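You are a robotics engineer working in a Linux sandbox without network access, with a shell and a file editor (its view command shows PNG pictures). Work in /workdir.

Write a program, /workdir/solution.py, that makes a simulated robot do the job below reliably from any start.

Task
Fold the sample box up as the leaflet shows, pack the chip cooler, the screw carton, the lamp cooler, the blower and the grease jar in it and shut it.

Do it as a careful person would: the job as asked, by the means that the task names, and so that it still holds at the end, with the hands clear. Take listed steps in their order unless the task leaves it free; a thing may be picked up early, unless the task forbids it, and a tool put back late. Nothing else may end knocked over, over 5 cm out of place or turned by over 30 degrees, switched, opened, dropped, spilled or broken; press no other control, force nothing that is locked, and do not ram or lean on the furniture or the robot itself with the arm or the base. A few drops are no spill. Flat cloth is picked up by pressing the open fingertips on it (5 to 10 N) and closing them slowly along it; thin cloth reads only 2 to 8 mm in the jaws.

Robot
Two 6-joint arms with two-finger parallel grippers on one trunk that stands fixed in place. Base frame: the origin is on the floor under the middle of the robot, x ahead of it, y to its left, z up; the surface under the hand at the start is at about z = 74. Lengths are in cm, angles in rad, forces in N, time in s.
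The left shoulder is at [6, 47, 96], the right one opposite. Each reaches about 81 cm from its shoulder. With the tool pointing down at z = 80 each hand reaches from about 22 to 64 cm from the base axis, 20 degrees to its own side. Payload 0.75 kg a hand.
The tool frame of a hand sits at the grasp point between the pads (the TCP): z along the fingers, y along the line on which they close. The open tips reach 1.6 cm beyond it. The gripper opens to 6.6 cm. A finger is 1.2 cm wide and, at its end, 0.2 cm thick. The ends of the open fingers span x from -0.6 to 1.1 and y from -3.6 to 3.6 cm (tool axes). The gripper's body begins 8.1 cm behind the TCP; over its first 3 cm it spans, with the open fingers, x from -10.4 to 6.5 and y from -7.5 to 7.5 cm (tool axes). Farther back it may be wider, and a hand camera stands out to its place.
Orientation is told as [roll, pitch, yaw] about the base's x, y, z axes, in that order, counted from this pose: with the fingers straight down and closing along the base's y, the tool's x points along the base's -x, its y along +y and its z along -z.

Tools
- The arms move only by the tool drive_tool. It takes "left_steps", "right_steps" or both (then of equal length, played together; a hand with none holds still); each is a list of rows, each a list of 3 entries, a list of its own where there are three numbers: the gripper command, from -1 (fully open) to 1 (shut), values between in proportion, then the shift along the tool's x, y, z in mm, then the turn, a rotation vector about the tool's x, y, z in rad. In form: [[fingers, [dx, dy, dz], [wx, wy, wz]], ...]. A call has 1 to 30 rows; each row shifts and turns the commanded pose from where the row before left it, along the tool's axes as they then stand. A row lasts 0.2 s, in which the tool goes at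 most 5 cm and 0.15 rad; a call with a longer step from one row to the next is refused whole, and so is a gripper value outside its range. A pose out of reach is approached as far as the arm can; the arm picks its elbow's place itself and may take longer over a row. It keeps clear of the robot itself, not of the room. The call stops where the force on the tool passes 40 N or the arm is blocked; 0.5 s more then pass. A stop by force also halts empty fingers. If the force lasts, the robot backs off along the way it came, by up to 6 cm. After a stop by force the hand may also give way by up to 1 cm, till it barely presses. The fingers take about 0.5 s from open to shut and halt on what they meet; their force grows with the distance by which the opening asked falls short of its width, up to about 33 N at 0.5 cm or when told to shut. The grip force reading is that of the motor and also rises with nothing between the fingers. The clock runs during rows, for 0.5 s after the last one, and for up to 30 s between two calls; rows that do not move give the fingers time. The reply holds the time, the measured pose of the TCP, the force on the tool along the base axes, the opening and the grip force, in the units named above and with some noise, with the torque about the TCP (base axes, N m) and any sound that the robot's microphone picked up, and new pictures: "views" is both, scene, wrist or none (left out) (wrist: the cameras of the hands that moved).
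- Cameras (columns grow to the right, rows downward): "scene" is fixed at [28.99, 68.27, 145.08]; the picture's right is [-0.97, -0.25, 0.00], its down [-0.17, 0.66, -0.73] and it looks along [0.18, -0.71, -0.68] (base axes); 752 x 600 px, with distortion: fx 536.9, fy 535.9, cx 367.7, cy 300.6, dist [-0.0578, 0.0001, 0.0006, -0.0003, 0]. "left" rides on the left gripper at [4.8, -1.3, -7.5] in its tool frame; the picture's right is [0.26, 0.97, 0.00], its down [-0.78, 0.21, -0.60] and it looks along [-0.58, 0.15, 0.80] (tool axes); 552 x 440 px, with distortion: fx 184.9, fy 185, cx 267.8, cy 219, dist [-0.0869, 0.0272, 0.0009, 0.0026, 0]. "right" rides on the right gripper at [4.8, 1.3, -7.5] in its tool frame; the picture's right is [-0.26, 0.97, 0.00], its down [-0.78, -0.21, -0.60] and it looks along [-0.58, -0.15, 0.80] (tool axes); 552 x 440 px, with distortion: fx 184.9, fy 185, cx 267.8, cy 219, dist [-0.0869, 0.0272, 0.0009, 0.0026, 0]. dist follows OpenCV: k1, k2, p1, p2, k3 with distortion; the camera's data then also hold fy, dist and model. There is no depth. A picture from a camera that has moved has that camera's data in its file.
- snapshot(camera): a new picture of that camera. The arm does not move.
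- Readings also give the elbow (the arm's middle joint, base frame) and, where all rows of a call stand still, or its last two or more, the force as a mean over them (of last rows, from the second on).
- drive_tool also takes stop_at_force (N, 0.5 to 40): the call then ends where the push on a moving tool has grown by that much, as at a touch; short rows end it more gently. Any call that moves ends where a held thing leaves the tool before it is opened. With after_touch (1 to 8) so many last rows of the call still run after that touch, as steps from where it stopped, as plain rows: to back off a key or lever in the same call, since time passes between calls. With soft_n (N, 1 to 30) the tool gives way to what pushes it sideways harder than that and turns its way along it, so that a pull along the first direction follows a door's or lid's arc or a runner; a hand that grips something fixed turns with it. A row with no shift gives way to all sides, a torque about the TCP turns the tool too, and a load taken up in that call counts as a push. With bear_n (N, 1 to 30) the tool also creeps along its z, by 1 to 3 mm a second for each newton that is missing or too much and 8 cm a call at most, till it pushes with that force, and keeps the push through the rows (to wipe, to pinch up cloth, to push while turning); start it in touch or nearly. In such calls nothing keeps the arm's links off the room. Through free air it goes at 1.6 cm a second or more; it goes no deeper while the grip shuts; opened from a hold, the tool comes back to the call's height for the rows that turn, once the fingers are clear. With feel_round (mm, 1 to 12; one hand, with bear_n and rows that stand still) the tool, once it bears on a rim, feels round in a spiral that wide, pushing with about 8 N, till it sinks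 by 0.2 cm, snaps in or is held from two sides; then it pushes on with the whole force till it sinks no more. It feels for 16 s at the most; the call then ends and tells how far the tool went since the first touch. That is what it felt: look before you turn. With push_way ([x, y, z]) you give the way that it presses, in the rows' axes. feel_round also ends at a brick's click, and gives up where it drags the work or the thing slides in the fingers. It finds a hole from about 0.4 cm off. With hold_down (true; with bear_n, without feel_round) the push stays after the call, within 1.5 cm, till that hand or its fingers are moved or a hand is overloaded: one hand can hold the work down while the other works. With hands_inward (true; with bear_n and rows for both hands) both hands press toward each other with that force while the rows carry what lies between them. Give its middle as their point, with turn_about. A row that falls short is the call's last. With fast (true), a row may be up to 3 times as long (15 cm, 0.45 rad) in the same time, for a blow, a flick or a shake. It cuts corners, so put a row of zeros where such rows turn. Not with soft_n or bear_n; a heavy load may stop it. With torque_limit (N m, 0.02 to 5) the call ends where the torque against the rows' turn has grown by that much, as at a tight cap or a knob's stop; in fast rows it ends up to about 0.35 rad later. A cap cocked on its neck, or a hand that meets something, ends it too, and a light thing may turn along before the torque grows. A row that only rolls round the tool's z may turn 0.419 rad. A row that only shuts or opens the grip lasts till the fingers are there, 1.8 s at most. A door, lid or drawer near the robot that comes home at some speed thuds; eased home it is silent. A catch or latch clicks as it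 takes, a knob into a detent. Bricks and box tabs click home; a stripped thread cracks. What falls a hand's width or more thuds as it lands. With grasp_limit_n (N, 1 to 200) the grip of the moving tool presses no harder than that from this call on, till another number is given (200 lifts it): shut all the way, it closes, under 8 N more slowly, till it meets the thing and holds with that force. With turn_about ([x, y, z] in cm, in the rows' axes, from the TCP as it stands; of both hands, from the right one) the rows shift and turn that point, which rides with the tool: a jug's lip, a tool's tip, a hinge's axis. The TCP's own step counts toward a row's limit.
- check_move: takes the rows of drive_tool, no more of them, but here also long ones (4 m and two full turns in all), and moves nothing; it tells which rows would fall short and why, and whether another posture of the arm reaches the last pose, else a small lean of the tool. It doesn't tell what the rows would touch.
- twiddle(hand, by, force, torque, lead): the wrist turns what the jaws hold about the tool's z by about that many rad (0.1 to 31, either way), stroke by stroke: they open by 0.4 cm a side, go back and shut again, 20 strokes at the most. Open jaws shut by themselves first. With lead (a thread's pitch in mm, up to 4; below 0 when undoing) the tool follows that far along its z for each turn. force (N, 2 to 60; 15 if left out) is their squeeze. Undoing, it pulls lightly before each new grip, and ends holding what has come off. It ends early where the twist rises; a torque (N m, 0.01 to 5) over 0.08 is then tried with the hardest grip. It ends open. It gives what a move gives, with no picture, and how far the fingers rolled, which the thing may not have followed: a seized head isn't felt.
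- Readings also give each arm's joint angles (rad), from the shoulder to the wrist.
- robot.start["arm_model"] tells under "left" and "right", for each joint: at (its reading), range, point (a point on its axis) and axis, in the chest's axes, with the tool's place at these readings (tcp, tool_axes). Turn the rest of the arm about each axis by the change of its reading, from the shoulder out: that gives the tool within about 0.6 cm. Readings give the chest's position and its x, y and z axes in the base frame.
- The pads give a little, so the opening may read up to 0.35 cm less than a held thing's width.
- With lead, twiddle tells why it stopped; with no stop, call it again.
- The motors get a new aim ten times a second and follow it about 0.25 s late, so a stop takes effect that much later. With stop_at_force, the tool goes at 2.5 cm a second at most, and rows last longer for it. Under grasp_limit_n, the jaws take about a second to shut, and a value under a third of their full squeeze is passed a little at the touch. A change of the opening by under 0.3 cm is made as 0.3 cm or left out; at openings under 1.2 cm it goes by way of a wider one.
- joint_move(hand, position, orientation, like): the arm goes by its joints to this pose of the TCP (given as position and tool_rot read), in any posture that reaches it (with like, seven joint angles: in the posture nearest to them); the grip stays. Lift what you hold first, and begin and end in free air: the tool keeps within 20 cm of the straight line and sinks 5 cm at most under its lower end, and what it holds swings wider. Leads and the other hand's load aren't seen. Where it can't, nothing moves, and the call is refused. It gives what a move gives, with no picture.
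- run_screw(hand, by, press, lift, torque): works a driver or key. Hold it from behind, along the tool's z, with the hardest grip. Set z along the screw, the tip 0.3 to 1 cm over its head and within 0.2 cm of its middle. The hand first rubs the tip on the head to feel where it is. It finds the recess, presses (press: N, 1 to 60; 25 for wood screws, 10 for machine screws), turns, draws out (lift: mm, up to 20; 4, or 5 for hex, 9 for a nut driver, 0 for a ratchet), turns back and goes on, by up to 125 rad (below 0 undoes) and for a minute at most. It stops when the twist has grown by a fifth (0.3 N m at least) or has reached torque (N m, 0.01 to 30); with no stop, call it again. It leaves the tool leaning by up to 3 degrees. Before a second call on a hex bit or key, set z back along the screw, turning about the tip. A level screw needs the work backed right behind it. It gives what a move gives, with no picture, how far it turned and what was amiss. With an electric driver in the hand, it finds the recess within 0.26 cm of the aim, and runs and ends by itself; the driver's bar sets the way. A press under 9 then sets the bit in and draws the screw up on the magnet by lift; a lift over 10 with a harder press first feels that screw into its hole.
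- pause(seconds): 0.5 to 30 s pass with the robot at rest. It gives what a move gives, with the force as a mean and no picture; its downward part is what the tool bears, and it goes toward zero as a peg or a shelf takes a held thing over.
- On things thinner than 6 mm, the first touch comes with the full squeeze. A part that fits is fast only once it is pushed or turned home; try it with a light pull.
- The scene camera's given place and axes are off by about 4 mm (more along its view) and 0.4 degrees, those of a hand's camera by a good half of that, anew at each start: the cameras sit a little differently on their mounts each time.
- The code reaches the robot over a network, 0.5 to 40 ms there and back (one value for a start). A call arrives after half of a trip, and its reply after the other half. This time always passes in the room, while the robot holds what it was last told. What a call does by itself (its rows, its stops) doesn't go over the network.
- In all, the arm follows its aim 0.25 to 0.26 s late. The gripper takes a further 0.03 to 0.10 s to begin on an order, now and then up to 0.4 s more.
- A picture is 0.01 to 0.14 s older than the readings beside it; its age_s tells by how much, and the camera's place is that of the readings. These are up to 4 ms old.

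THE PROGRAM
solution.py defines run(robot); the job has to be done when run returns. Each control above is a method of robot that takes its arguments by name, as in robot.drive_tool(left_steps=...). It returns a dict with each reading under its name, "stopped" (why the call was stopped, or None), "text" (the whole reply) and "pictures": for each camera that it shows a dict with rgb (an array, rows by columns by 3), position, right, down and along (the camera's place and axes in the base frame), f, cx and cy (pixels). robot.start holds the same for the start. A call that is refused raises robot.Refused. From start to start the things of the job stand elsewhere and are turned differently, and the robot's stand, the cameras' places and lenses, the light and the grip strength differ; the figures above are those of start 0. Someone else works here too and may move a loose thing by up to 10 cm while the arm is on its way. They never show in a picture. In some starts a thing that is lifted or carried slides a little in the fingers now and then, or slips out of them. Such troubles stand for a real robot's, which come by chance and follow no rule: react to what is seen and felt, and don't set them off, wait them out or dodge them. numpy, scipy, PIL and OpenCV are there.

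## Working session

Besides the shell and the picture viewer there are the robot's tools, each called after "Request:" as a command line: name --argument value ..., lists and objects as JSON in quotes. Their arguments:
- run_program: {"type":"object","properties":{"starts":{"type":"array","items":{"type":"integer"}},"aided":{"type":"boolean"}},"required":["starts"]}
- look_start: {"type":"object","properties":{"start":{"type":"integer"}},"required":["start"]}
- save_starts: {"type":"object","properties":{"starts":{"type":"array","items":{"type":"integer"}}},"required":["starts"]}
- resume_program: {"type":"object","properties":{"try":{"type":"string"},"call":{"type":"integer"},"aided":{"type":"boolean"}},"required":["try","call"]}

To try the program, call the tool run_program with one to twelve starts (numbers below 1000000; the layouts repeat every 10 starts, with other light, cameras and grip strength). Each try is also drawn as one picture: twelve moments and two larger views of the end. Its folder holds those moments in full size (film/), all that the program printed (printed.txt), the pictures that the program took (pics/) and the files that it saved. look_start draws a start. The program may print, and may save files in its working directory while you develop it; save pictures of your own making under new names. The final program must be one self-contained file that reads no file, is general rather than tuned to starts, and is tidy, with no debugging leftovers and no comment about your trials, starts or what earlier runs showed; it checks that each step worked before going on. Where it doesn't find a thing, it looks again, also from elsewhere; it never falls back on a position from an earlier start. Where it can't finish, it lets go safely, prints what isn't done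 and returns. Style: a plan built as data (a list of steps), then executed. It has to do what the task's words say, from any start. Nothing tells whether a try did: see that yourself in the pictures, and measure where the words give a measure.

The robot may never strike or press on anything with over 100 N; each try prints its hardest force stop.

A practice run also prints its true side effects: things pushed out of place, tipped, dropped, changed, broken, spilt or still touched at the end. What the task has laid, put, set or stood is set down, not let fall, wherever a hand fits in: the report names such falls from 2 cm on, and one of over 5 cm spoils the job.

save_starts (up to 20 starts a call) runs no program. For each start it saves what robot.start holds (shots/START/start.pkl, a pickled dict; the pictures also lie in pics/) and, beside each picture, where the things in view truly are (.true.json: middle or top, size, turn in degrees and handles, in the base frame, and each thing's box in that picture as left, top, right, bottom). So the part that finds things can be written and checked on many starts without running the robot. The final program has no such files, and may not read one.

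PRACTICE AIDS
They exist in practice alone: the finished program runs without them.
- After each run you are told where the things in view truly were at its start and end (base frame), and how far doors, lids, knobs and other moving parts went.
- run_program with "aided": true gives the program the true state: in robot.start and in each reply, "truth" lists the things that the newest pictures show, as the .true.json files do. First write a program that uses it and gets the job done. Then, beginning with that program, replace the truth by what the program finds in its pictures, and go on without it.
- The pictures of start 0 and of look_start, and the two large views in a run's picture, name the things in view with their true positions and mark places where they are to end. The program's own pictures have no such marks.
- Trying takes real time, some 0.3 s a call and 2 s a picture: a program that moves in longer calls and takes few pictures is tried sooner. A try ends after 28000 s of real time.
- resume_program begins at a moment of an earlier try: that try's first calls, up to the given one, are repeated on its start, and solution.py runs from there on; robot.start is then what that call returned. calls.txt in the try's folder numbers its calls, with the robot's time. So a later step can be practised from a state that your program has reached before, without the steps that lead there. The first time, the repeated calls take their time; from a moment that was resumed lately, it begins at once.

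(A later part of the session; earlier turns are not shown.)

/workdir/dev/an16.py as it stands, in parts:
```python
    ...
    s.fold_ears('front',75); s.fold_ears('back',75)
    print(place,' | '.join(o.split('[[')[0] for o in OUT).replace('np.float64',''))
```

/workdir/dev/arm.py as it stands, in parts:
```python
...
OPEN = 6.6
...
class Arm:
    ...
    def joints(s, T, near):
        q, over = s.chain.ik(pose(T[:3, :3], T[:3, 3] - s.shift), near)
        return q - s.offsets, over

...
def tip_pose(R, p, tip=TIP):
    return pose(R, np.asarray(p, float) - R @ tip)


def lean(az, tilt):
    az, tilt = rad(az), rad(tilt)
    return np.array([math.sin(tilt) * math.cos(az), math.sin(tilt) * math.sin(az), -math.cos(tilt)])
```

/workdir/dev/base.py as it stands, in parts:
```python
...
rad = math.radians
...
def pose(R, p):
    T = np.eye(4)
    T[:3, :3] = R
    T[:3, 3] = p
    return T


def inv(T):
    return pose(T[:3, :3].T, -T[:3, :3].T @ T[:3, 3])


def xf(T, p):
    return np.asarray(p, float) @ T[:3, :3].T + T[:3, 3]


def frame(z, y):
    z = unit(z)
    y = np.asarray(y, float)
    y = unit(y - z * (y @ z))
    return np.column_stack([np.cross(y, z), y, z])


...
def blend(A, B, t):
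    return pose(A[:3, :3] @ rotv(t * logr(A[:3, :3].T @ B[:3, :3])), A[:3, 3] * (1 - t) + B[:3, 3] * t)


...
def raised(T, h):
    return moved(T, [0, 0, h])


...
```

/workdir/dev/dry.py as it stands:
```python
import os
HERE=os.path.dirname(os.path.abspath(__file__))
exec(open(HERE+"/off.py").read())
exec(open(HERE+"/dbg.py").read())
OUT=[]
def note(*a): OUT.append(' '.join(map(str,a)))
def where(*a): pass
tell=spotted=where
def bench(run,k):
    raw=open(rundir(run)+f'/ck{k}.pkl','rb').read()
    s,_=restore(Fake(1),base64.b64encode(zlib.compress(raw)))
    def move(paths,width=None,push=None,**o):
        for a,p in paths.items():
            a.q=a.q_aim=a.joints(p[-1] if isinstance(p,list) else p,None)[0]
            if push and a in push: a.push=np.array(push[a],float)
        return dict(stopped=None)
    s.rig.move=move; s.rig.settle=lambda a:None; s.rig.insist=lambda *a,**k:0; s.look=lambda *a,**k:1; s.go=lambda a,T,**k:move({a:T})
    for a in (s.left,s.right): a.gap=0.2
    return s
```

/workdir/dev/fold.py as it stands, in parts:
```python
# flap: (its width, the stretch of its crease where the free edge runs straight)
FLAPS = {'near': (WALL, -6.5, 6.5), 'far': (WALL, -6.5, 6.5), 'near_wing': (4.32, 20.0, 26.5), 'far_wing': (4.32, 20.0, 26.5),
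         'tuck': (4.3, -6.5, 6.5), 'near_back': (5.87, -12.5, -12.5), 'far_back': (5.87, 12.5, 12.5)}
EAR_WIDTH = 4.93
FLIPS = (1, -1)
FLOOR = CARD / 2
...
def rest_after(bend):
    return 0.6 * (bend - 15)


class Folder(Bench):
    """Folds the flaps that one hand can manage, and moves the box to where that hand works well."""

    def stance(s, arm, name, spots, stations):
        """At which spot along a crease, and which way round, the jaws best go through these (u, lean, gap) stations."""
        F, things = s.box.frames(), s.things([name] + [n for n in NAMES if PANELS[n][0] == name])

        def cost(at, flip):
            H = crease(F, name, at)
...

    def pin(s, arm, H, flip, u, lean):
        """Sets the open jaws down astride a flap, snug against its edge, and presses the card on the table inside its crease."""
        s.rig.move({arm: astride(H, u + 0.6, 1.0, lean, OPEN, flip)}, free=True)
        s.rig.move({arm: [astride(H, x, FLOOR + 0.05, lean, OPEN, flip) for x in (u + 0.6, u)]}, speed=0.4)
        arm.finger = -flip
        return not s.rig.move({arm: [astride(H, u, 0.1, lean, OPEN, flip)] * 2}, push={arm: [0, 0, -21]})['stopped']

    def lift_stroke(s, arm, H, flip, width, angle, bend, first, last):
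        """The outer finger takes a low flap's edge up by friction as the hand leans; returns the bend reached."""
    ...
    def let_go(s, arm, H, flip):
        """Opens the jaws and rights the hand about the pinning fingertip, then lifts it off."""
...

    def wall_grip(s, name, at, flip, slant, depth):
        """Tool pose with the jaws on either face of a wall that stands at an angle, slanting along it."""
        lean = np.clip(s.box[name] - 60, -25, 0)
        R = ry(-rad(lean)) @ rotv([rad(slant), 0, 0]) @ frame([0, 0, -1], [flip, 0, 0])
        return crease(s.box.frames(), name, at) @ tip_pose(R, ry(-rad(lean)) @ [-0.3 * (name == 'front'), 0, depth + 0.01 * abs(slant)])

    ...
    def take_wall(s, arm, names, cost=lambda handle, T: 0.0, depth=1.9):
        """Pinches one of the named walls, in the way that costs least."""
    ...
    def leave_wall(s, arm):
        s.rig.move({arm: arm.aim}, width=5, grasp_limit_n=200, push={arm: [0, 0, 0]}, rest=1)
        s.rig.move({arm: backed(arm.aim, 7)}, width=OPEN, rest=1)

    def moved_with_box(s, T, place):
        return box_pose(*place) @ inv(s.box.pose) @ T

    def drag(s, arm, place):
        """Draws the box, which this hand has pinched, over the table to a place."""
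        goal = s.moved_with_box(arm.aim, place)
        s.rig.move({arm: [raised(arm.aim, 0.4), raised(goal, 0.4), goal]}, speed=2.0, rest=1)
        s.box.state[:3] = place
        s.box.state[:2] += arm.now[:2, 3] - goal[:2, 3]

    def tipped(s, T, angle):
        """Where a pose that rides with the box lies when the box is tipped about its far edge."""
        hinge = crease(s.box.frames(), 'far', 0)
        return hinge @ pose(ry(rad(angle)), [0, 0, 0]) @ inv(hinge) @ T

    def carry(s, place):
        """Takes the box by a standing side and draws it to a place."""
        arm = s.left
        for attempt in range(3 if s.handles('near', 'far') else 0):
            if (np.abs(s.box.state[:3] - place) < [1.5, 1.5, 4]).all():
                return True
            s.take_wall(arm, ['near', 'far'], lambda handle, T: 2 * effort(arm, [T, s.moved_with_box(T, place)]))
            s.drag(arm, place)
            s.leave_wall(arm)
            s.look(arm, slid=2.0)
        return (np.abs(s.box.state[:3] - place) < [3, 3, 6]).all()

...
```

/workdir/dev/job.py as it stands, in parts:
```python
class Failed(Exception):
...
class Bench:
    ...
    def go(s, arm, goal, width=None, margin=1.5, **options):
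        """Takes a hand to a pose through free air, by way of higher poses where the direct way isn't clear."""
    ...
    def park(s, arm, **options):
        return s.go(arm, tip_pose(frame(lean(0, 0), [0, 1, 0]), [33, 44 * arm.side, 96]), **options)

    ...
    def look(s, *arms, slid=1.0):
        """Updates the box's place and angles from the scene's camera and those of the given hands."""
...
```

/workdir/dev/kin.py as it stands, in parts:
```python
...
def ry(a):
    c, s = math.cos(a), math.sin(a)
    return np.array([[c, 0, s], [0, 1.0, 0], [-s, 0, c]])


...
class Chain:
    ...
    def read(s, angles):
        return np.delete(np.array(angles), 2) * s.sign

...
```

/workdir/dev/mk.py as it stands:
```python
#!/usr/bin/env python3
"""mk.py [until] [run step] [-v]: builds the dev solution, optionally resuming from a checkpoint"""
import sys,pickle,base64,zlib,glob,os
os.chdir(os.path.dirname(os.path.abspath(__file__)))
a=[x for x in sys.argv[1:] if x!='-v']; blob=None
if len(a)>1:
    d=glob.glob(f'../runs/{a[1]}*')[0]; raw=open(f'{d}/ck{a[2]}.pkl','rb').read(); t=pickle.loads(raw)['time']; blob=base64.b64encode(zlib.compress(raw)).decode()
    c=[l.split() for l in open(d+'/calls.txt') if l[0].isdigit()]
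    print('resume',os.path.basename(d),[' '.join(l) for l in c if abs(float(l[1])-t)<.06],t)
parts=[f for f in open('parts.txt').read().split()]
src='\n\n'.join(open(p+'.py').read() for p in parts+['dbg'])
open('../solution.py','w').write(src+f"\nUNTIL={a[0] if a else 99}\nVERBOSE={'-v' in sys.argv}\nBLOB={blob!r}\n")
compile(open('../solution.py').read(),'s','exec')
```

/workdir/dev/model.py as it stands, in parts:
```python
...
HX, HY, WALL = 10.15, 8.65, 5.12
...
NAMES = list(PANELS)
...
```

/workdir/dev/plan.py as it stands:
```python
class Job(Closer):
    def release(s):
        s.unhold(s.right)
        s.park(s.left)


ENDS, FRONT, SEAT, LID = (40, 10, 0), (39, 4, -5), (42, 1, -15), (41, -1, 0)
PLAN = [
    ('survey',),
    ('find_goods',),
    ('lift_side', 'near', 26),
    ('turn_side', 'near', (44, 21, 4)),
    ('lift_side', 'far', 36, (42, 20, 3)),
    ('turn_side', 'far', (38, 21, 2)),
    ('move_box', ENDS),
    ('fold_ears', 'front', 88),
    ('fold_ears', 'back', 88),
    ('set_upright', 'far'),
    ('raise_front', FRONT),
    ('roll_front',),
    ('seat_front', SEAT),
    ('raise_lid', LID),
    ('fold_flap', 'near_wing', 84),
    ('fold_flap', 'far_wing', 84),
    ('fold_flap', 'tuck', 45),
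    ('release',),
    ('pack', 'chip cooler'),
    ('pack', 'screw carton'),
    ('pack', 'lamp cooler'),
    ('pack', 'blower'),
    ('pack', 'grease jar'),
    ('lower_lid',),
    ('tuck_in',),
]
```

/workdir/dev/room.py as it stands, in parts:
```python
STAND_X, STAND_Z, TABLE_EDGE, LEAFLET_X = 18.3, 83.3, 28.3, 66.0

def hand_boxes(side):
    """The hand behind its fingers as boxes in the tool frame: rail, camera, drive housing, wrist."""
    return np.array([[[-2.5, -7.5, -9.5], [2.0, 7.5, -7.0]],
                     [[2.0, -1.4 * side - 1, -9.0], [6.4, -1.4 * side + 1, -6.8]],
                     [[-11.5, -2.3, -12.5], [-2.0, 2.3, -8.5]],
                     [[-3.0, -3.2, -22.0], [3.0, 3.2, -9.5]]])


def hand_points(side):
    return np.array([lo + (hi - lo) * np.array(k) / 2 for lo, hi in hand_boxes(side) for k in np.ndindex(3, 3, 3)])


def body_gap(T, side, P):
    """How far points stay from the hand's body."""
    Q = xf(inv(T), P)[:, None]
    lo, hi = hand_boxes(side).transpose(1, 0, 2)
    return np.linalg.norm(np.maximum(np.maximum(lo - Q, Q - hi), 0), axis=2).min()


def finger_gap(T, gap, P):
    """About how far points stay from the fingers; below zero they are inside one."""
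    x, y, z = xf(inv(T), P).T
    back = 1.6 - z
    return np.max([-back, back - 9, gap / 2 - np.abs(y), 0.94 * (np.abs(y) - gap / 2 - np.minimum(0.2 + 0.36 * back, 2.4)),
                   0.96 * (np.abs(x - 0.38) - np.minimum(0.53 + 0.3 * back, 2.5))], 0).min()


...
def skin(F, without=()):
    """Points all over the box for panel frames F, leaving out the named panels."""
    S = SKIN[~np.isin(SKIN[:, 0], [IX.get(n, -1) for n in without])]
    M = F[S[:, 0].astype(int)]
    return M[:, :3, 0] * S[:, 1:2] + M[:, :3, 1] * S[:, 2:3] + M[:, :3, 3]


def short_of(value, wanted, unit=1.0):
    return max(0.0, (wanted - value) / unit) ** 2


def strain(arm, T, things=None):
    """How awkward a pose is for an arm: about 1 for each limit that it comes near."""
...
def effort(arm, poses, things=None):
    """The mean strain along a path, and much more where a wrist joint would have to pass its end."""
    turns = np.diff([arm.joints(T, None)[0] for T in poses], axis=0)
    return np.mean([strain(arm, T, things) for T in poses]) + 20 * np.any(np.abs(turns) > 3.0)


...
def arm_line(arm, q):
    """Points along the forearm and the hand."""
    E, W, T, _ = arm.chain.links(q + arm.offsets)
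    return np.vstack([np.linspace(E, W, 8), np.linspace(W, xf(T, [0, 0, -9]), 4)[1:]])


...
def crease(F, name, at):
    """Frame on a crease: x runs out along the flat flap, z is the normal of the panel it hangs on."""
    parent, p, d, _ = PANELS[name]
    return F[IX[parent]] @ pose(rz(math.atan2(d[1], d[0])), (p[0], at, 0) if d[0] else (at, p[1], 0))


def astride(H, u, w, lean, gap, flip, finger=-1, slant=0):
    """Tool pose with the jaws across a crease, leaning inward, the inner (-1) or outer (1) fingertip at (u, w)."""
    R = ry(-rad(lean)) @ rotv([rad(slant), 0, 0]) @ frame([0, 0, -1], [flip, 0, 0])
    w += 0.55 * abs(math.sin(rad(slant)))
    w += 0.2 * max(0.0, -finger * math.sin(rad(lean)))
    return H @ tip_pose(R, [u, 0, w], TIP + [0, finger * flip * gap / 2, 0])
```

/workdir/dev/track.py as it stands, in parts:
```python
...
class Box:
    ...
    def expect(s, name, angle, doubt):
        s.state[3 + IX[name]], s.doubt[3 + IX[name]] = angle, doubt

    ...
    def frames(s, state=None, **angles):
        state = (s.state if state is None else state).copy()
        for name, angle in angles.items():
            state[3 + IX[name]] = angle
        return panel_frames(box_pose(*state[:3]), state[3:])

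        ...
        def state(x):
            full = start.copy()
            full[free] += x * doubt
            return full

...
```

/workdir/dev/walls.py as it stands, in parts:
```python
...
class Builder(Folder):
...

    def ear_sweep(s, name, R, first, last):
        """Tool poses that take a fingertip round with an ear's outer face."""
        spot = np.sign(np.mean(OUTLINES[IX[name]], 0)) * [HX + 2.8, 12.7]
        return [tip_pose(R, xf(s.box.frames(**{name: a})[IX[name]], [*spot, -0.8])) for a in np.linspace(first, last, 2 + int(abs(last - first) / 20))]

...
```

```bash
cd /workdir/dev; cp fold.py old/fold_v2.py; cp walls.py old/walls_v2.py; mv exp.py old/exp_sweep.py; echo "base kin cam model arm see track goods room job fold walls lid pack shut plan" > parts.txt; cat lid.py shut.py; grep -n "hold(\|slants(" *.py
```

```text
# flap: (where along its crease it is worked, how far out and how slanting it is pinched, how far it is turned)
LID_FLAPS = {'near_wing': (25.8, 2.8, 0.2, 120), 'far_wing': (25.8, 2.8, 0.2, 120), 'tuck': (0.0, 1.9, 0.0, 108)}


class Lidder(Builder):
    """The work on the lid, for which the right hand holds the box."""

    def lid_scoop(s, flip):
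        """Tool poses in which the lower fingertip goes under the lid's end and takes it up."""
        stations = [(28.5, 0.9, -45), (23, 0.9, -45)] + [(r * math.cos(rad(a)), r * math.sin(rad(a)), 0.37 * a - 50) for a, r in
                                                          ((12, 23), (28, 23), (44, 23), (60, 23), (78, 23), (92, 21.5), (104, 19.5), (116, 19))]
        return [astride(crease(s.box.frames(), 'back', -2), *station, 6, flip, 1) for station in stations]

    def raise_lid(s, place):
        """Tips the box by its near side so that a finger gets under the lid, and bends the back wall upright."""
        left, right = s.left, s.right
        s.park(left, width=6)
        swept = skin(s.box.frames(back=90, lid=45), ['base', 'near', 'near_front', 'front', 'rim', 'inner'])
        s.take_wall(right, ['near'], lambda handle, T: 2 * effort(right, [T, s.moved_with_box(T, place)]) + short_of(body_gap(T, right.side, swept), 4))
        s.drag(right, place)
        grip = right.aim
        flip = min(FLIPS, key=lambda f: effort(left, s.lid_scoop(f)))
        note('lid', flip, round(effort(left, s.lid_scoop(flip)), 1))
        for attempt in range(3):
            s.go(left, backed(s.lid_scoop(flip)[0], 6), width=6, rest=1)
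            s.look(left, slid=0.5)
            path = s.lid_scoop(flip)
            s.rig.move({right: s.tipped(grip, 13 + 2 * attempt), left: path[0]}, speed=1.0, push={right: [0, 0, 0]}, rest=1)
            s.rig.move({left: path[1]}, speed=1.2, views='scene')
            where(s, left, 'under')
            s.rig.move({left: path[2], right: grip}, speed=1.2)
            s.rig.move({right: grip}, push={right: [0, 0, -10]})
            s.rig.move({left: path[3:]}, speed=2.0, rest=2)
            where(s, left, 'up')
            s.rig.move({left: path[-2:4:-1] + [backed(path[5], 7)]}, speed=2.5, rest=1)
            s.box.expect('back', 30, 6)
            s.box.expect('lid', 10, 15)
            s.box.expect('tuck', 0, 4)
            s.look(left, slid=0.5)
            if s.box['back'] + s.box['lid'] > 33:
                s.leave_wall(right)
                return
        raise Failed('the lid could not be raised')

    def flap_frame(s, name, flip, **angles):
        """A lid flap's crease, and in it the tool's axes when it points down the lid with the jaws across it."""
        F = s.box.frames(**angles)
        H = crease(F, name, LID_FLAPS[name][0])
        return H, frame(-H[:3, :3].T @ F[IX['lid'], :3, 1], [0, 0, flip])

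    def flap_turn(s, name, flip):
        """Tool poses in which the pinched flap is turned up; for the tuck the lid sinks meanwhile, which spares the wrist."""
        (at, radius, slant, last), path = LID_FLAPS[name], []
        for share in np.linspace(0, 1, 6):
            sink = share * (s.box['back'] + s.box['lid'] - 27) * (name == 'tuck')
            (H, R), turn = s.flap_frame(name, flip, lid=s.box['lid'] - sink), ry(-rad(s.box[name] + share * (last - s.box[name])))
            path.append(H @ tip_pose(turn @ frame(R[:, 2] - [slant, 0, 0], R[:, 1]), turn[:, 0] * radius))
        return path

    def wing_squeeze(s, name, flip):
        """Tool poses and openings in which one finger takes a raised wing on round and the other backs the lid."""
        (H, R), path, gaps = s.flap_frame(name, flip), [], []
        for angle, off, slack, roll in ((s.box[name], 1.8, 1.4, 48), (s.box[name], 0.4, 1.4, 48), (82, 0.2, 1.1, 46), (96, 0.2, 0.5, 42),
                                        (106, 0.2, 0.2, 37), (124, 0.2, 0.15, 28), (145, 0.2, 0.15, 17), (160, 0.2, 0.1, 10)):
            front, (inward, _, across) = ry(-rad(angle))[:, 0] * 3.3 + [off, 0, 0.15 * (angle > 120)], (ry(rad(roll)) * [-1, 1, 1]).T
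            gaps.append(min(OPEN, (front[2] + slack) / across[2]))
            path.append(H @ tip_pose(frame(R[:, 2] + 0.2 * inward, across * flip), front - across * gaps[-1] / 2 - 0.6 * inward))
        return path, gaps

    def fold_flap(s, name, rest):
        """Bends a wing or the tuck flat against the lid, so that it springs back to a right angle."""
        arm = s.left
        if not s.right.push.any():
            s.hold(s.right, 3.0, [T for n in LID_FLAPS for T in s.flap_turn(n, 1)[::5]])
        for attempt in range(6):
            if s.box[name] > rest:
                return
            turn = s.box[name] < 42

            def poses(flip):
                return s.flap_turn(name, flip) if turn else s.wing_squeeze(name, flip)[0]
            flip = min(FLIPS, key=lambda f: effort(arm, poses(f)) + 0.05 * abs(arm.joints(poses(f)[0], None)[0][5] - arm.q[5]))
            note('flap', name, turn, flip, round(effort(arm, poses(flip)), 1))
            s.go(arm, backed(poses(flip)[0], 10 if name != 'tuck' else 5), width=5, rest=1)
            s.look(arm, slid=0.5)
            if turn:
                path = poses(flip)
                s.rig.move({arm: path[0]}, speed=1.5)
                s.rig.move({arm: path[:1] * 4}, width=np.linspace(3.6, 0, 4), grasp_limit_n=200, rest=1)
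                where(s, arm, 'pinched')
                s.rig.move({arm: path[1:]}, speed=1.5, rest=2)
                where(s, arm, 'turned')
                s.rig.move({arm: path[-2:2:-1]}, speed=2)
                s.rig.move({arm: path[3]}, width=2.0, rest=1)
                s.box.expect(name, rest_after(LID_FLAPS[name][3]), 15)
            else:
                path, gaps = s.wing_squeeze(name, flip)
                s.rig.move({arm: path[0]}, width=gaps[0])
                s.rig.move({arm: path[1:3]}, width=gaps[1:3], speed=1.2, push={arm: -1.5 * s.flap_frame(name, flip)[0][:3, 0]})
                where(s, arm, 'square')
                s.rig.move({arm: path[3:6]}, width=gaps[3:6], speed=0.8)
                where(s, arm, 'half')
                s.rig.move({arm: path[6:]}, width=gaps[6:], speed=0.7, push={arm: [0, 0, 0]})
                s.rig.move({arm: path[-1]}, width=gaps[-1] - 0.3 * max(0, attempt - 1), rest=4)
                where(s, arm, 'squeezed')
                s.rig.move({arm: path[-2:1:-1] + [path[0]]}, width=gaps[-2:1:-1] + gaps[:1], speed=1.5)
                s.box.expect(name, 88, 20)
            s.rig.move({arm: backed(arm.aim, 10 if name != 'tuck' else 5)}, speed=2.5, rest=1)
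            s.box.expect('back', s.box['back'], 8)
            s.box.expect('lid', s.box['lid'], 5)
            s.box.expect('tuck', s.box['tuck'], max(5, s.box.doubt[3 + IX['tuck']]))
            s.look(arm, slid=0.5)
        raise Failed(f'the {name} does not stay bent')
class Closer(Packer):
    """Shuts the box: the left hand brings the lid over and backs it, the right steers the tuck in."""

    def across_box(s, arm, tips, pitch, toward):
        """Poses with the open fingertips side by side across the box at these points, pointing along it (y = toward)."""
        ways = [[s.box.pose @ tip_pose(frame(lean(90 * toward, 90 - pitch), [flip, 0, 0]), p) for p in tips] for flip in FLIPS]
        return min(ways, key=lambda poses: effort(arm, poses))

    def lid_push(s, flip, back, lid, d, pitch, gap, off=0.0):
        """The pose in which the upper fingertip touches the lid's back, d from its crease."""
        R = s.box.pose[:3, :3] @ frame(lean(-90, 90 - pitch), [0, 0, flip])
        spot = xf(s.box.frames(back=back, lid=lid)[IX['lid']], [0, 13.77 + d, -0.25 - off])
        return tip_pose(R, spot, TIP + [0, flip * gap / 2, 0])

    def tuck_push(s, flip, lid, angle, off):
        """The pose and opening in which one fingertip is on the tuck's face and the other on the lid's."""
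        H, roll = crease(s.box.frames(lid=lid), 'tuck', 0), rad(28)
        front = ry(-rad(angle)) @ [2.8, 0, -0.2 - off]
        gap = max(3.5, (front[2] + 0.25 + off) / math.cos(roll))
        return H @ tip_pose(ry(roll) @ frame([-1, 0, 0], [0, 0, flip]), front, TIP + [0, flip * gap / 2, 0]), gap

    def lower_lid(s):
        """Raises the back wall and brings the lid down till the wings are in, with the left jaws astride its crease."""
        left, right = s.left, s.right
        stop = s.across_box(right, [[0, -HY - 3, 5], [0, -HY - 0.7, 2.5]], 45, 1)
        back, lid = s.box['back'], s.box['lid']
        stations = [(back, lid, 22, 25, 2.5, 2.5), (back, lid, 15, 25, 2.5, 2.5), (back + 15, lid, 14, 28, 2.5), (65, lid, 12, 32, 3), (89, lid + 5, 11, 38, 3),
                    (89, lid + 5, 4.5, 40, 4), (89, 40, 4.5, 46, 5.3), (89, 65, 4.5, 54, 5.3)]
        flip = min(FLIPS, key=lambda f: effort(left, [s.lid_push(f, *station) for station in stations]))
        note('lower', flip, round(effort(left, [s.lid_push(flip, *station) for station in stations]), 1), round(effort(right, stop), 1))
        s.go(right, stop[0], width=OPEN)
        s.rig.move({right: stop[1]})
        path = [s.lid_push(flip, *station) for station in stations]
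        s.go(left, path[0], width=2.5, margin=1)
        for part in (slice(1, 5), slice(5, 6), slice(6, 8)):
            s.rig.move({left: path[part]}, width=[station[4] for station in stations[part]], speed=1.5, rest=2)
            where(s, left, 'lid')
        s.rig.insist(left, 6)
        where(s, left, f'held {np.round(left.push,1)}')
        s.rig.move({right: backed(stop[0], 5)})
        for name, angle, doubt in (('back', 88, 2), ('lid', 65, 6), ('near_back', 89, 0), ('far_back', 89, 0), ('near_wing', 90, 0), ('far_wing', 90, 0)):
            s.box.expect(name, angle, doubt)
        s.lid_flip = flip

    def tuck_in(s):
        """Bends the tuck in over the front wall and presses the lid home."""
        left, right = s.left, s.right
        flip = min(FLIPS, key=lambda f: effort(right, [s.tuck_push(f, lid, 90, 0)[0] for lid in (65, 78)]))
        note('tuck', flip, round(effort(right, [s.tuck_push(flip, lid, 90, 0)[0] for lid in (65, 78)]), 1))
        s.go(right, backed(s.tuck_push(flip, s.box['lid'], s.box['tuck'], 0)[0], 6), width=4, rest=1)
        s.look(right, left, slid=0.5)
        lid = s.box['lid']
        path, gaps = zip(*[s.tuck_push(flip, lid, *station) for station in ((s.box['tuck'], 1.0), (s.box['tuck'], 0), (75, 0), (92, 0), (108, 0))])
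        s.rig.move({right: list(path[:2])}, width=gaps[:2], speed=1.5, grasp_limit_n=200)
        for T, gap, force in zip(path[2:], gaps[2:], (0.6, 0.7, 0.6)):
            s.rig.move({right: T}, width=gap, speed=0.7, push={right: right.push + force * s.box.pose[:3, 1]}, rest=1)
            where(s, right, 'bend')
            s.rig.insist(right, 6)
            where(s, right, f'bent {np.round(right.push,1)}')
        s.look(right, slid=0.5)
        low = 168 - s.box['back']
        s.rig.move({right: s.tuck_push(flip, low, 108, 0)[0], left: s.lid_push(s.lid_flip, 89, 78, 4.5, 58, 5.3)}, speed=0.7, rest=2, views='both')
        where(s, right, 'entered')
        s.rig.move({right: backed(right.aim, 6), left: s.lid_push(s.lid_flip, 89, 88, 4.5, 62, 5.3)}, push={right: [0, 0, 0]}, speed=1.5, rest=2)
        where(s, left, 'down')
        for name, angle in (('lid', 88), ('tuck', 90)):
            s.box.expect(name, angle, 4)
        press = s.across_box(right, [[0, -6, WALL + h] for h in (5, 0.5)], 65, 1)
        s.go(right, press[0], width=OPEN)
        s.rig.move({right: press[1]}, speed=1.0)
        s.rig.move({right: [press[1]] * 2}, push={right: [0, 0, -8]}, rest=3)
        where(s, right, 'pressed')
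        s.rig.move({right: press[0], left: backed(left.aim, 6)}, push={right: [0, 0, 0], left: [0, 0, 0]}, rest=3)
        where(s, right, 'free')
        s.look(right, left, slid=0.5)
lid.py:74:            s.hold(s.right, 3.0, [T for n in LID_FLAPS for T in s.flap_turn(n, 1)[::5]])
plan.py:3:        s.unhold(s.right)
walls.py:22:    def slants(s, arm, at, tilts):
walls.py:28:    def hold(s, arm, y, work):
walls.py:37:        T = min((tip_pose(R, p) for p in spots for R in s.slants(arm, p, (10, 22, 34))), key=cost)
walls.py:49:    def unhold(s, arm):
walls.py:69:            ways[name] = min(s.slants(arm, spots[1], (25, 35, 45)), key=cost)
walls.py:71:        s.hold(s.other(arm), 5.0 if end == 'front' else -5.0, [T for n in names for T in s.ear_sweep(n, ways[n], -15, 130)[::2]])
walls.py:89:        s.unhold(s.other(arm))
walls.py:141:        s.hold(s.left, 4.0, s.front_path(*stance, path[4:7], 1))
walls.py:160:            s.hold(s.left, 4.0, s.front_path(*stance, rise[::2], -1))
walls.py:168:        s.unhold(s.left)
```

```bash
cd /workdir/dev; python3 - <<'E'
import re
w=open('walls.py').read()
a=w.index("    def slants(s"); b=w.index("    def ear_sweep(")
w=w[:a]+w[b:]
open('walls.py','w').write(w)

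r=open('room.py').read()
r=r.replace('''    """How far points stay from the hand's body."""
    Q = xf(inv(T), P)[:, None]
    lo, hi = hand_boxes(side).transpose(1, 0, 2)
    return np.linalg.norm(np.maximum(np.maximum(lo - Q, Q - hi), 0), axis=2).min()''','''    """How far points stay from the hand's body; below zero they are inside it."""
    Q = xf(inv(T), P)[:, None]
    lo, hi = hand_boxes(side).transpose(1, 0, 2)
    out = np.maximum(lo - Q, Q - hi)
    return (np.linalg.norm(np.maximum(out, 0), axis=2) + np.minimum(out.max(2), 0)).min()''')
r=r.replace("STAND_X, STAND_Z, TABLE_EDGE, LEAFLET_X = 18.3, 83.3, 28.3, 66.0","STAND_X, STAND_Z, LEAFLET_X = 18.3, 83.3, 66.0")
open('room.py','w').write(r)

f=open('fold.py').read()
head=f[:f.index("class Folder")]
head=head.replace('''FLAPS = {'near': (WALL, -6.5, 6.5), 'far': (WALL, -6.5, 6.5), 'near_wing': (4.32, 20.0, 26.5), 'far_wing': (4.32, 20.0, 26.5),
         'tuck': (4.3, -6.5, 6.5), 'near_back': (5.87, -12.5, -12.5), 'far_back': (5.87, 12.5, 12.5)}
EAR_WIDTH = 4.93
''','').replace("# flap: (its width, the stretch of its crease where the free edge runs straight)\n","")
tail=f[f.index("    def wall_grip("):]
pin=f[f.index("    def pin(s"):f.index("    def wall_grip(")]
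holder='''class Holder(Bench):
    """Holding the box down, and taking and moving it by a wall."""

    def slants(s, arm, at, tilts, turns=(-50, -25, 0, 25, 50), step=45):
        """Ways of pointing a hand at a place, from about the side of its shoulder."""
        azimuth = math.degrees(math.atan2(*(at - arm.chain.S)[1::-1]))
        return [frame(lean(azimuth + turn, tilt), lean(azimuth + turn + roll, 90)) for tilt in tilts for turn in turns for roll in range(0, 360, step)]

    def press_pose(s, arm, options, work, things):
        """Which of these poses keeps shut fingers best clear of the things and of the other hand's poses, and its cost."""
        other = s.other(arm)
        swept = np.vstack([np.vstack([xf(T, hand_points(other.side)), arm_line(other, other.joints(T, None)[0])]) for T in work])

        def cost(T):
            return strain(arm, T, things) + short_of(body_gap(T, arm.side, swept), 6, 1.5) + short_of(finger_gap(T, 0, things), 1.2, 0.7) + \\
                short_of(cdist(arm_line(arm, arm.joints(T, None)[0]), swept).min(), 10, 2) + 3 * (1 + T[2, 2])
        T = min(options, key=cost)
        note('press', arm.hand, round(cost(T), 1), 'tilt', round(math.degrees(math.acos(-T[2, 2]))), 'gap', round(body_gap(T, arm.side, things), 1))
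        return T

    def press(s, arm, T, force=20):
        """Presses the card on the table with shut fingertips, at a pose that rides with the box."""
        T = inv(s.box.pose) @ T
        s.go(arm, raised(s.box.pose @ T, 8), width=0, rest=1)
        s.look(arm)
        T = s.box.pose @ T
        T = raised(T, 0.5 * abs(T[2, 0]) + 0.2 * abs(T[2, 1]))
        s.rig.move({arm: raised(T, 1.0)}, free=True)
        s.rig.move({arm: T}, speed=0.4)
        s.rig.move({arm: [T] * 3}, push={arm: [0, 0, -force]})
        where(s, arm, 'held')

    def hold(s, arm, y, work):
        """Holds the box down by its floor, clear of the other hand's poses."""
        options = [tip_pose(R, p) for p in xf(s.box.pose, [[x, y, FLOOR] for x in (-2, 1)]) for R in s.slants(arm, p, (10, 22, 34))]
        s.press(arm, s.press_pose(arm, options, work, s.things(['base'])))

    def unhold(s, arm):
        s.rig.move({arm: [arm.aim] * 2}, push={arm: [0, 0, 0]})
        s.rig.move({arm: raised(arm.aim, 8)})

'''
open('hold.py','w').write(head+holder+tail)
new='''REACH = 2 * HX + WALL


def under_blank(tip, d):
    """Where a point of the blank's underside lies across the near crease, d from the far crease about which it is tipped."""
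    return (ry(-rad(tip)) @ [d, 0, -FLOOR])[::2] - [2 * HX, 0]


def pinch_side(tip, lean):
    """The station at which the jaws pinch the near side of a tipped blank."""
    return *under_blank(tip, 2 * HX) + 2.7 * np.array([-math.sin(rad(lean)), math.cos(rad(lean))]), lean, 0


class Folder(Holder):
    """Gets the two sides off the table and folds them up."""

    def pin_far(s, tip, work):
        """The right hand pins the far side by its crease, clear of the blank as it will be tipped."""
        arm, flat = s.right, ['far', 'far_front', 'far_back']
        things = np.vstack([s.things(NAMES), xf(s.tipped(np.eye(4), tip), skin(s.box.frames(), flat))])
        spot = xf(s.box.pose, [HX + 1.4, -7.0, FLOOR])
        s.press(arm, s.press_pose(arm, [tip_pose(R, spot) for R in s.slants(arm, spot, (20, 30, 37, 44), (-15, 0, 15, 30, 45, 60), 30)], work, things), 16)

    def edge_lift(s, at, flip, first):
        """Poses in which the outer finger takes the near edge up, gets under it, and the jaws pinch the side."""
        stations = [(REACH - 2 * HX + 0.7, -FLOOR, first, OPEN)] + \\
            [(*under_blank(tip, REACH - under), lean, OPEN) for tip, under, lean in ((0, 0, first), (5, 0, first - 2), (12, 0.2, -30), (18, 1.3, -40), (22, 2.5, -42))]
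        return [astride(crease(s.box.frames(), 'near', at), *station, flip, 1) for station in stations + [pinch_side(24, -42), pinch_side(0, -15)]]

    def take_blank(s, places):
        """Pins the flat blank and tips it up by its near edge, which takes little force, till the left hand can pinch the side."""
        arm = s.left
        for attempt in range(5):
            def cost(stance):
                path = s.edge_lift(*stance)
                later = [s.moved_with_box(T, place) for T, place in zip((s.tipped(s.bent('near', path[-1], -50), 58), s.bent('near', path[-1], 69)), places)]
                return 4 * effort(arm, path[:1] * 2 + path[3::2] + later, s.things(NAMES)) + (stance[0] / 8) ** 2 + stance[2] / 6
            stance = min(((at, flip, first) for at in (-3, 0, 3, 6) for flip in FLIPS for first in (-10, -15, -20, -25)), key=cost)
            note('stance', stance, round(cost(stance), 1))
            s.go(arm, raised(s.edge_lift(*stance)[0], 10), width=OPEN, rest=1)
            s.pin_far(25, s.edge_lift(*stance)[::2])
            s.look(arm, slid=0.5)
            path, inward, arm.finger = s.edge_lift(*stance), (4 + attempt) * s.box.pose[:3, 0], stance[1]
            H = crease(s.box.frames(), 'near', stance[0])
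            s.rig.move({arm: raised(path[0], 1.0)}, free=True)
            s.rig.move({arm: path[0]}, speed=0.4, push={arm: [0, 0, -4]})
            s.rig.move({arm: path[1]}, speed=0.3, push={arm: inward + [0, 0, -3]}, rest=1)
            tell(s, arm, H, stance[1], 'edge')
            s.rig.move({arm: path[1]}, push={arm: inward})
            s.rig.move({arm: path[2]}, speed=0.5)
            tell(s, arm, H, stance[1], 't5')
            s.rig.move({arm: path[3]}, speed=0.6)
            tell(s, arm, H, stance[1], 't12')
            s.rig.move({arm: path[4:6]}, speed=0.8, push={arm: [0, 0, 0]})
            tell(s, arm, H, stance[1], 't22')
            s.rig.move({arm: [blend(*path[5:7], t) for t in (0, 0, 0.3, 0.6, 1, 1)]}, width=np.linspace(5.5, 0, 6), grasp_limit_n=200, rest=2)
            tell(s, arm, H, stance[1], 'pinch')
            arm.finger = 0
            s.unhold(s.right)
            if arm.gap > 0.08:
                s.rig.move({arm: [blend(*path[6:], t) for t in (0.5, 1)]}, speed=1.5, rest=1)
                s.box.expect('near', 73, 5)
                s.box.expect('far', 4, 5)
                s.look(s.right)
                return
            s.leave_wall(arm)
            s.box.expect('far', s.box['far'], 5)
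            s.look(arm, s.right)
        raise Failed('the flat box could not be lifted off the table')

    def crease_far(s, place):
        """Tips the blank by its pinched near side while the far one is pinned, so that the far side stays off the table."""
        arm = s.left
        s.drag(arm, place)

        def tip(T, *stations):
            return [s.tipped(s.bent('near', T, -bend), angle) for angle, bend in stations]
        for attempt in range(3):
            T, most = arm.aim, 58 + 4 * attempt
            s.pin_far(most, [T] + tip(T, (30, 35), (most, 50)))
            s.rig.move({arm: tip(T, *[(a, min(50, 1.1 * a)) for a in np.linspace(0, most, 7)[1:]])}, speed=1.6, push={arm: [0, 0, -1.5]}, rest=2)
            where(s, arm, 'tipped')
            s.rig.move({arm: tip(T, (45, 48), (33, 36))}, speed=2, push={arm: [0, 0, 0]})
            s.unhold(s.right)
            s.rig.move({arm: tip(T, (22, 24), (11, 12), (0, 0))}, speed=2, rest=1)
            s.box.expect('far', rest_after(most), 12)
            s.look(s.right)
            if s.box['far'] > 17:
                s.park(s.right)
                return
        raise Failed('the far side could not be creased')

    def turn_side(s, name, place, then=None):
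        """Pinches a raised side and bends it far over, so that it springs back to nearly upright."""
        arm = s.left

        def swing(T, last):
            R = crease(s.box.frames(), name, 0)[:3, :3].T @ T[:3, 2]
            return [s.bent(name, T, a) for a in np.linspace(0, last - 90 - math.degrees(math.atan2(R[0], -R[2])), 7)]
        for attempt in range(3):
            if arm.width:
                s.carry(place)
                s.take_wall(arm, [name], lambda handle, T: 3 * effort(arm, swing(T, 144)[::3]), depth=2.7)
            else:
                s.drag(arm, place)
                s.look(slid=1.0)
            path = swing(arm.aim, 144 + 2 * attempt)
            s.rig.move({arm: path}, speed=1.5, rest=2)
            where(s, arm, 'over')
            s.rig.move({arm: path[-2:0:-1]}, speed=2)
            if then:
                s.drag(arm, then)
            s.leave_wall(arm)
            s.box.expect(name, 76, 8)
            s.look(arm)
            if s.box[name] > 70:
                return
        raise Failed(f'the {name} side does not stay up')

    def lift_far(s, rest, place):
        """Raises the creased far side, stroke by stroke, until it stands high enough to be pinched."""
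        arm, first, last = s.left, -3, 39
        for stroke in range(5):
            if s.box['far'] > rest:
                return
            if (np.abs(s.box.state[:3] - place) > [4.5, 4, 8]).any():
                s.carry(place)
            things = s.things(['far', 'far_front', 'far_back'])

            def cost(stance):
                poses = [astride(crease(s.box.frames(), 'far', stance[0]), -1.5, 0.1, *station, stance[1]) for station in ((first, OPEN), (last, 5))]
                return 2 * effort(arm, poses, things) + 0.01 * stance[0] ** 2 + 0.03 * abs(arm.joints(poses[0], None)[0][5] - arm.q[5])
            at, flip = min(((at, flip) for at in np.linspace(-6, 6, 7) for flip in FLIPS), key=cost)
            s.go(arm, astride(crease(s.box.frames(), 'far', at), -3, 9, 0, OPEN, flip), width=OPEN, rest=1)
            s.look(arm)
            angle, H = max(0.0, s.box['far']), crease(s.box.frames(), 'far', at)
            reached = s.lift_stroke(arm, H, flip, WALL, angle, 110, first, last)
            s.let_go(arm, H, flip)
            s.box.expect('far', max(angle, rest_after(reached)), 12)
            s.look(arm)
        raise Failed('the far side could not be raised')

'''
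open('fold.py','w').write(new+pin.rstrip()+'\n')
h=open('hold.py').read()
h=h.replace('''    def carry(s, place):''','''    def bent(s, name, T, angle):
        """Where a pose that rides with a side lies when that is bent further."""
        hinge = crease(s.box.frames(), name, 0)
        return hinge @ pose(ry(-rad(angle)), [0, 0, 0]) @ inv(hinge) @ T

    def carry(s, place):''')
open('hold.py','w').write(h)
p=open('plan.py').read()
a=p.index("    ('lift_side', 'near'"); b=p.index("    ('move_box', ENDS)")
p=p[:a]+'''    ('take_blank', (CREASE, NEAR)),
    ('crease_far', CREASE),
    ('turn_side', 'near', NEAR, FAR),
    ('lift_far', 36, FAR),
    ('turn_side', 'far', FAR),
'''+p[b:]
p=p.replace("ENDS, FRONT","CREASE, NEAR, FAR = (41, 9, -22), (44, 21, 4), (39, 21, 2)\nENDS, FRONT")
open('plan.py','w').write(p)
E
echo "base kin cam model arm see track goods room job hold fold walls lid pack shut plan" > parts.txt
sed -i 's/tell=spotted=where/tell=spotted=where/' dry.py
cat > /tmp/d.py <<'E'
import sys; sys.path.insert(0,'/workdir/dev')
from dry import *
for run in ('077_start0','083_start2','077_start3','077_start4','083_start5','083_start6','083_start7','077_start8'):
    s=bench(run,2); OUT.clear(); t=time.time()
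    s.take_blank((CREASE,NEAR)); s.crease_far(CREASE)
    print(run,round(time.time()-t,1),[o.replace('np.float64','') for o in OUT])
E
python3 /tmp/d.py
```

```text
077_start0 1.2 ['stance (0, -1, -10) 4.6', 'press right 1.9 tilt 37 gap 1.9', 'press right 1.8 tilt 37 gap 1.9']
083_start2 1.2 ['stance (3, -1, -25) -2.0', 'press right 4.0 tilt 37 gap 1.5', 'press right 2.1 tilt 37 gap 1.9']
077_start3 1.1 ['stance (3, -1, -15) -0.1', 'press right 4.5 tilt 37 gap 1.4', 'press right 2.0 tilt 37 gap 1.9']
077_start4 1.1 ['stance (6, -1, -10) 2.0', 'press right 1.4 tilt 37 gap 1.9', 'press right 1.9 tilt 37 gap 1.9']
083_start5 1.2 ['stance (3, -1, -25) -1.8', 'press right 4.3 tilt 37 gap 1.6', 'press right 2.0 tilt 37 gap 1.9']
083_start6 1.1 ['stance (3, -1, -25) -2.0', 'press right 2.7 tilt 37 gap 1.9', 'press right 1.9 tilt 37 gap 1.9']
083_start7 1.1 ['stance (3, -1, -25) -2.0', 'press right 6.5 tilt 37 gap 1.7', 'press right 2.0 tilt 37 gap 1.9']
077_start8 1.1 ['stance (3, -1, -25) -1.5', 'press right 0.3 tilt 20 gap 2.6', 'press right 1.7 tilt 37 gap 1.9']
```

```bash
cd /workdir/dev; ./mk.py 7
```

```text
(no output)
```

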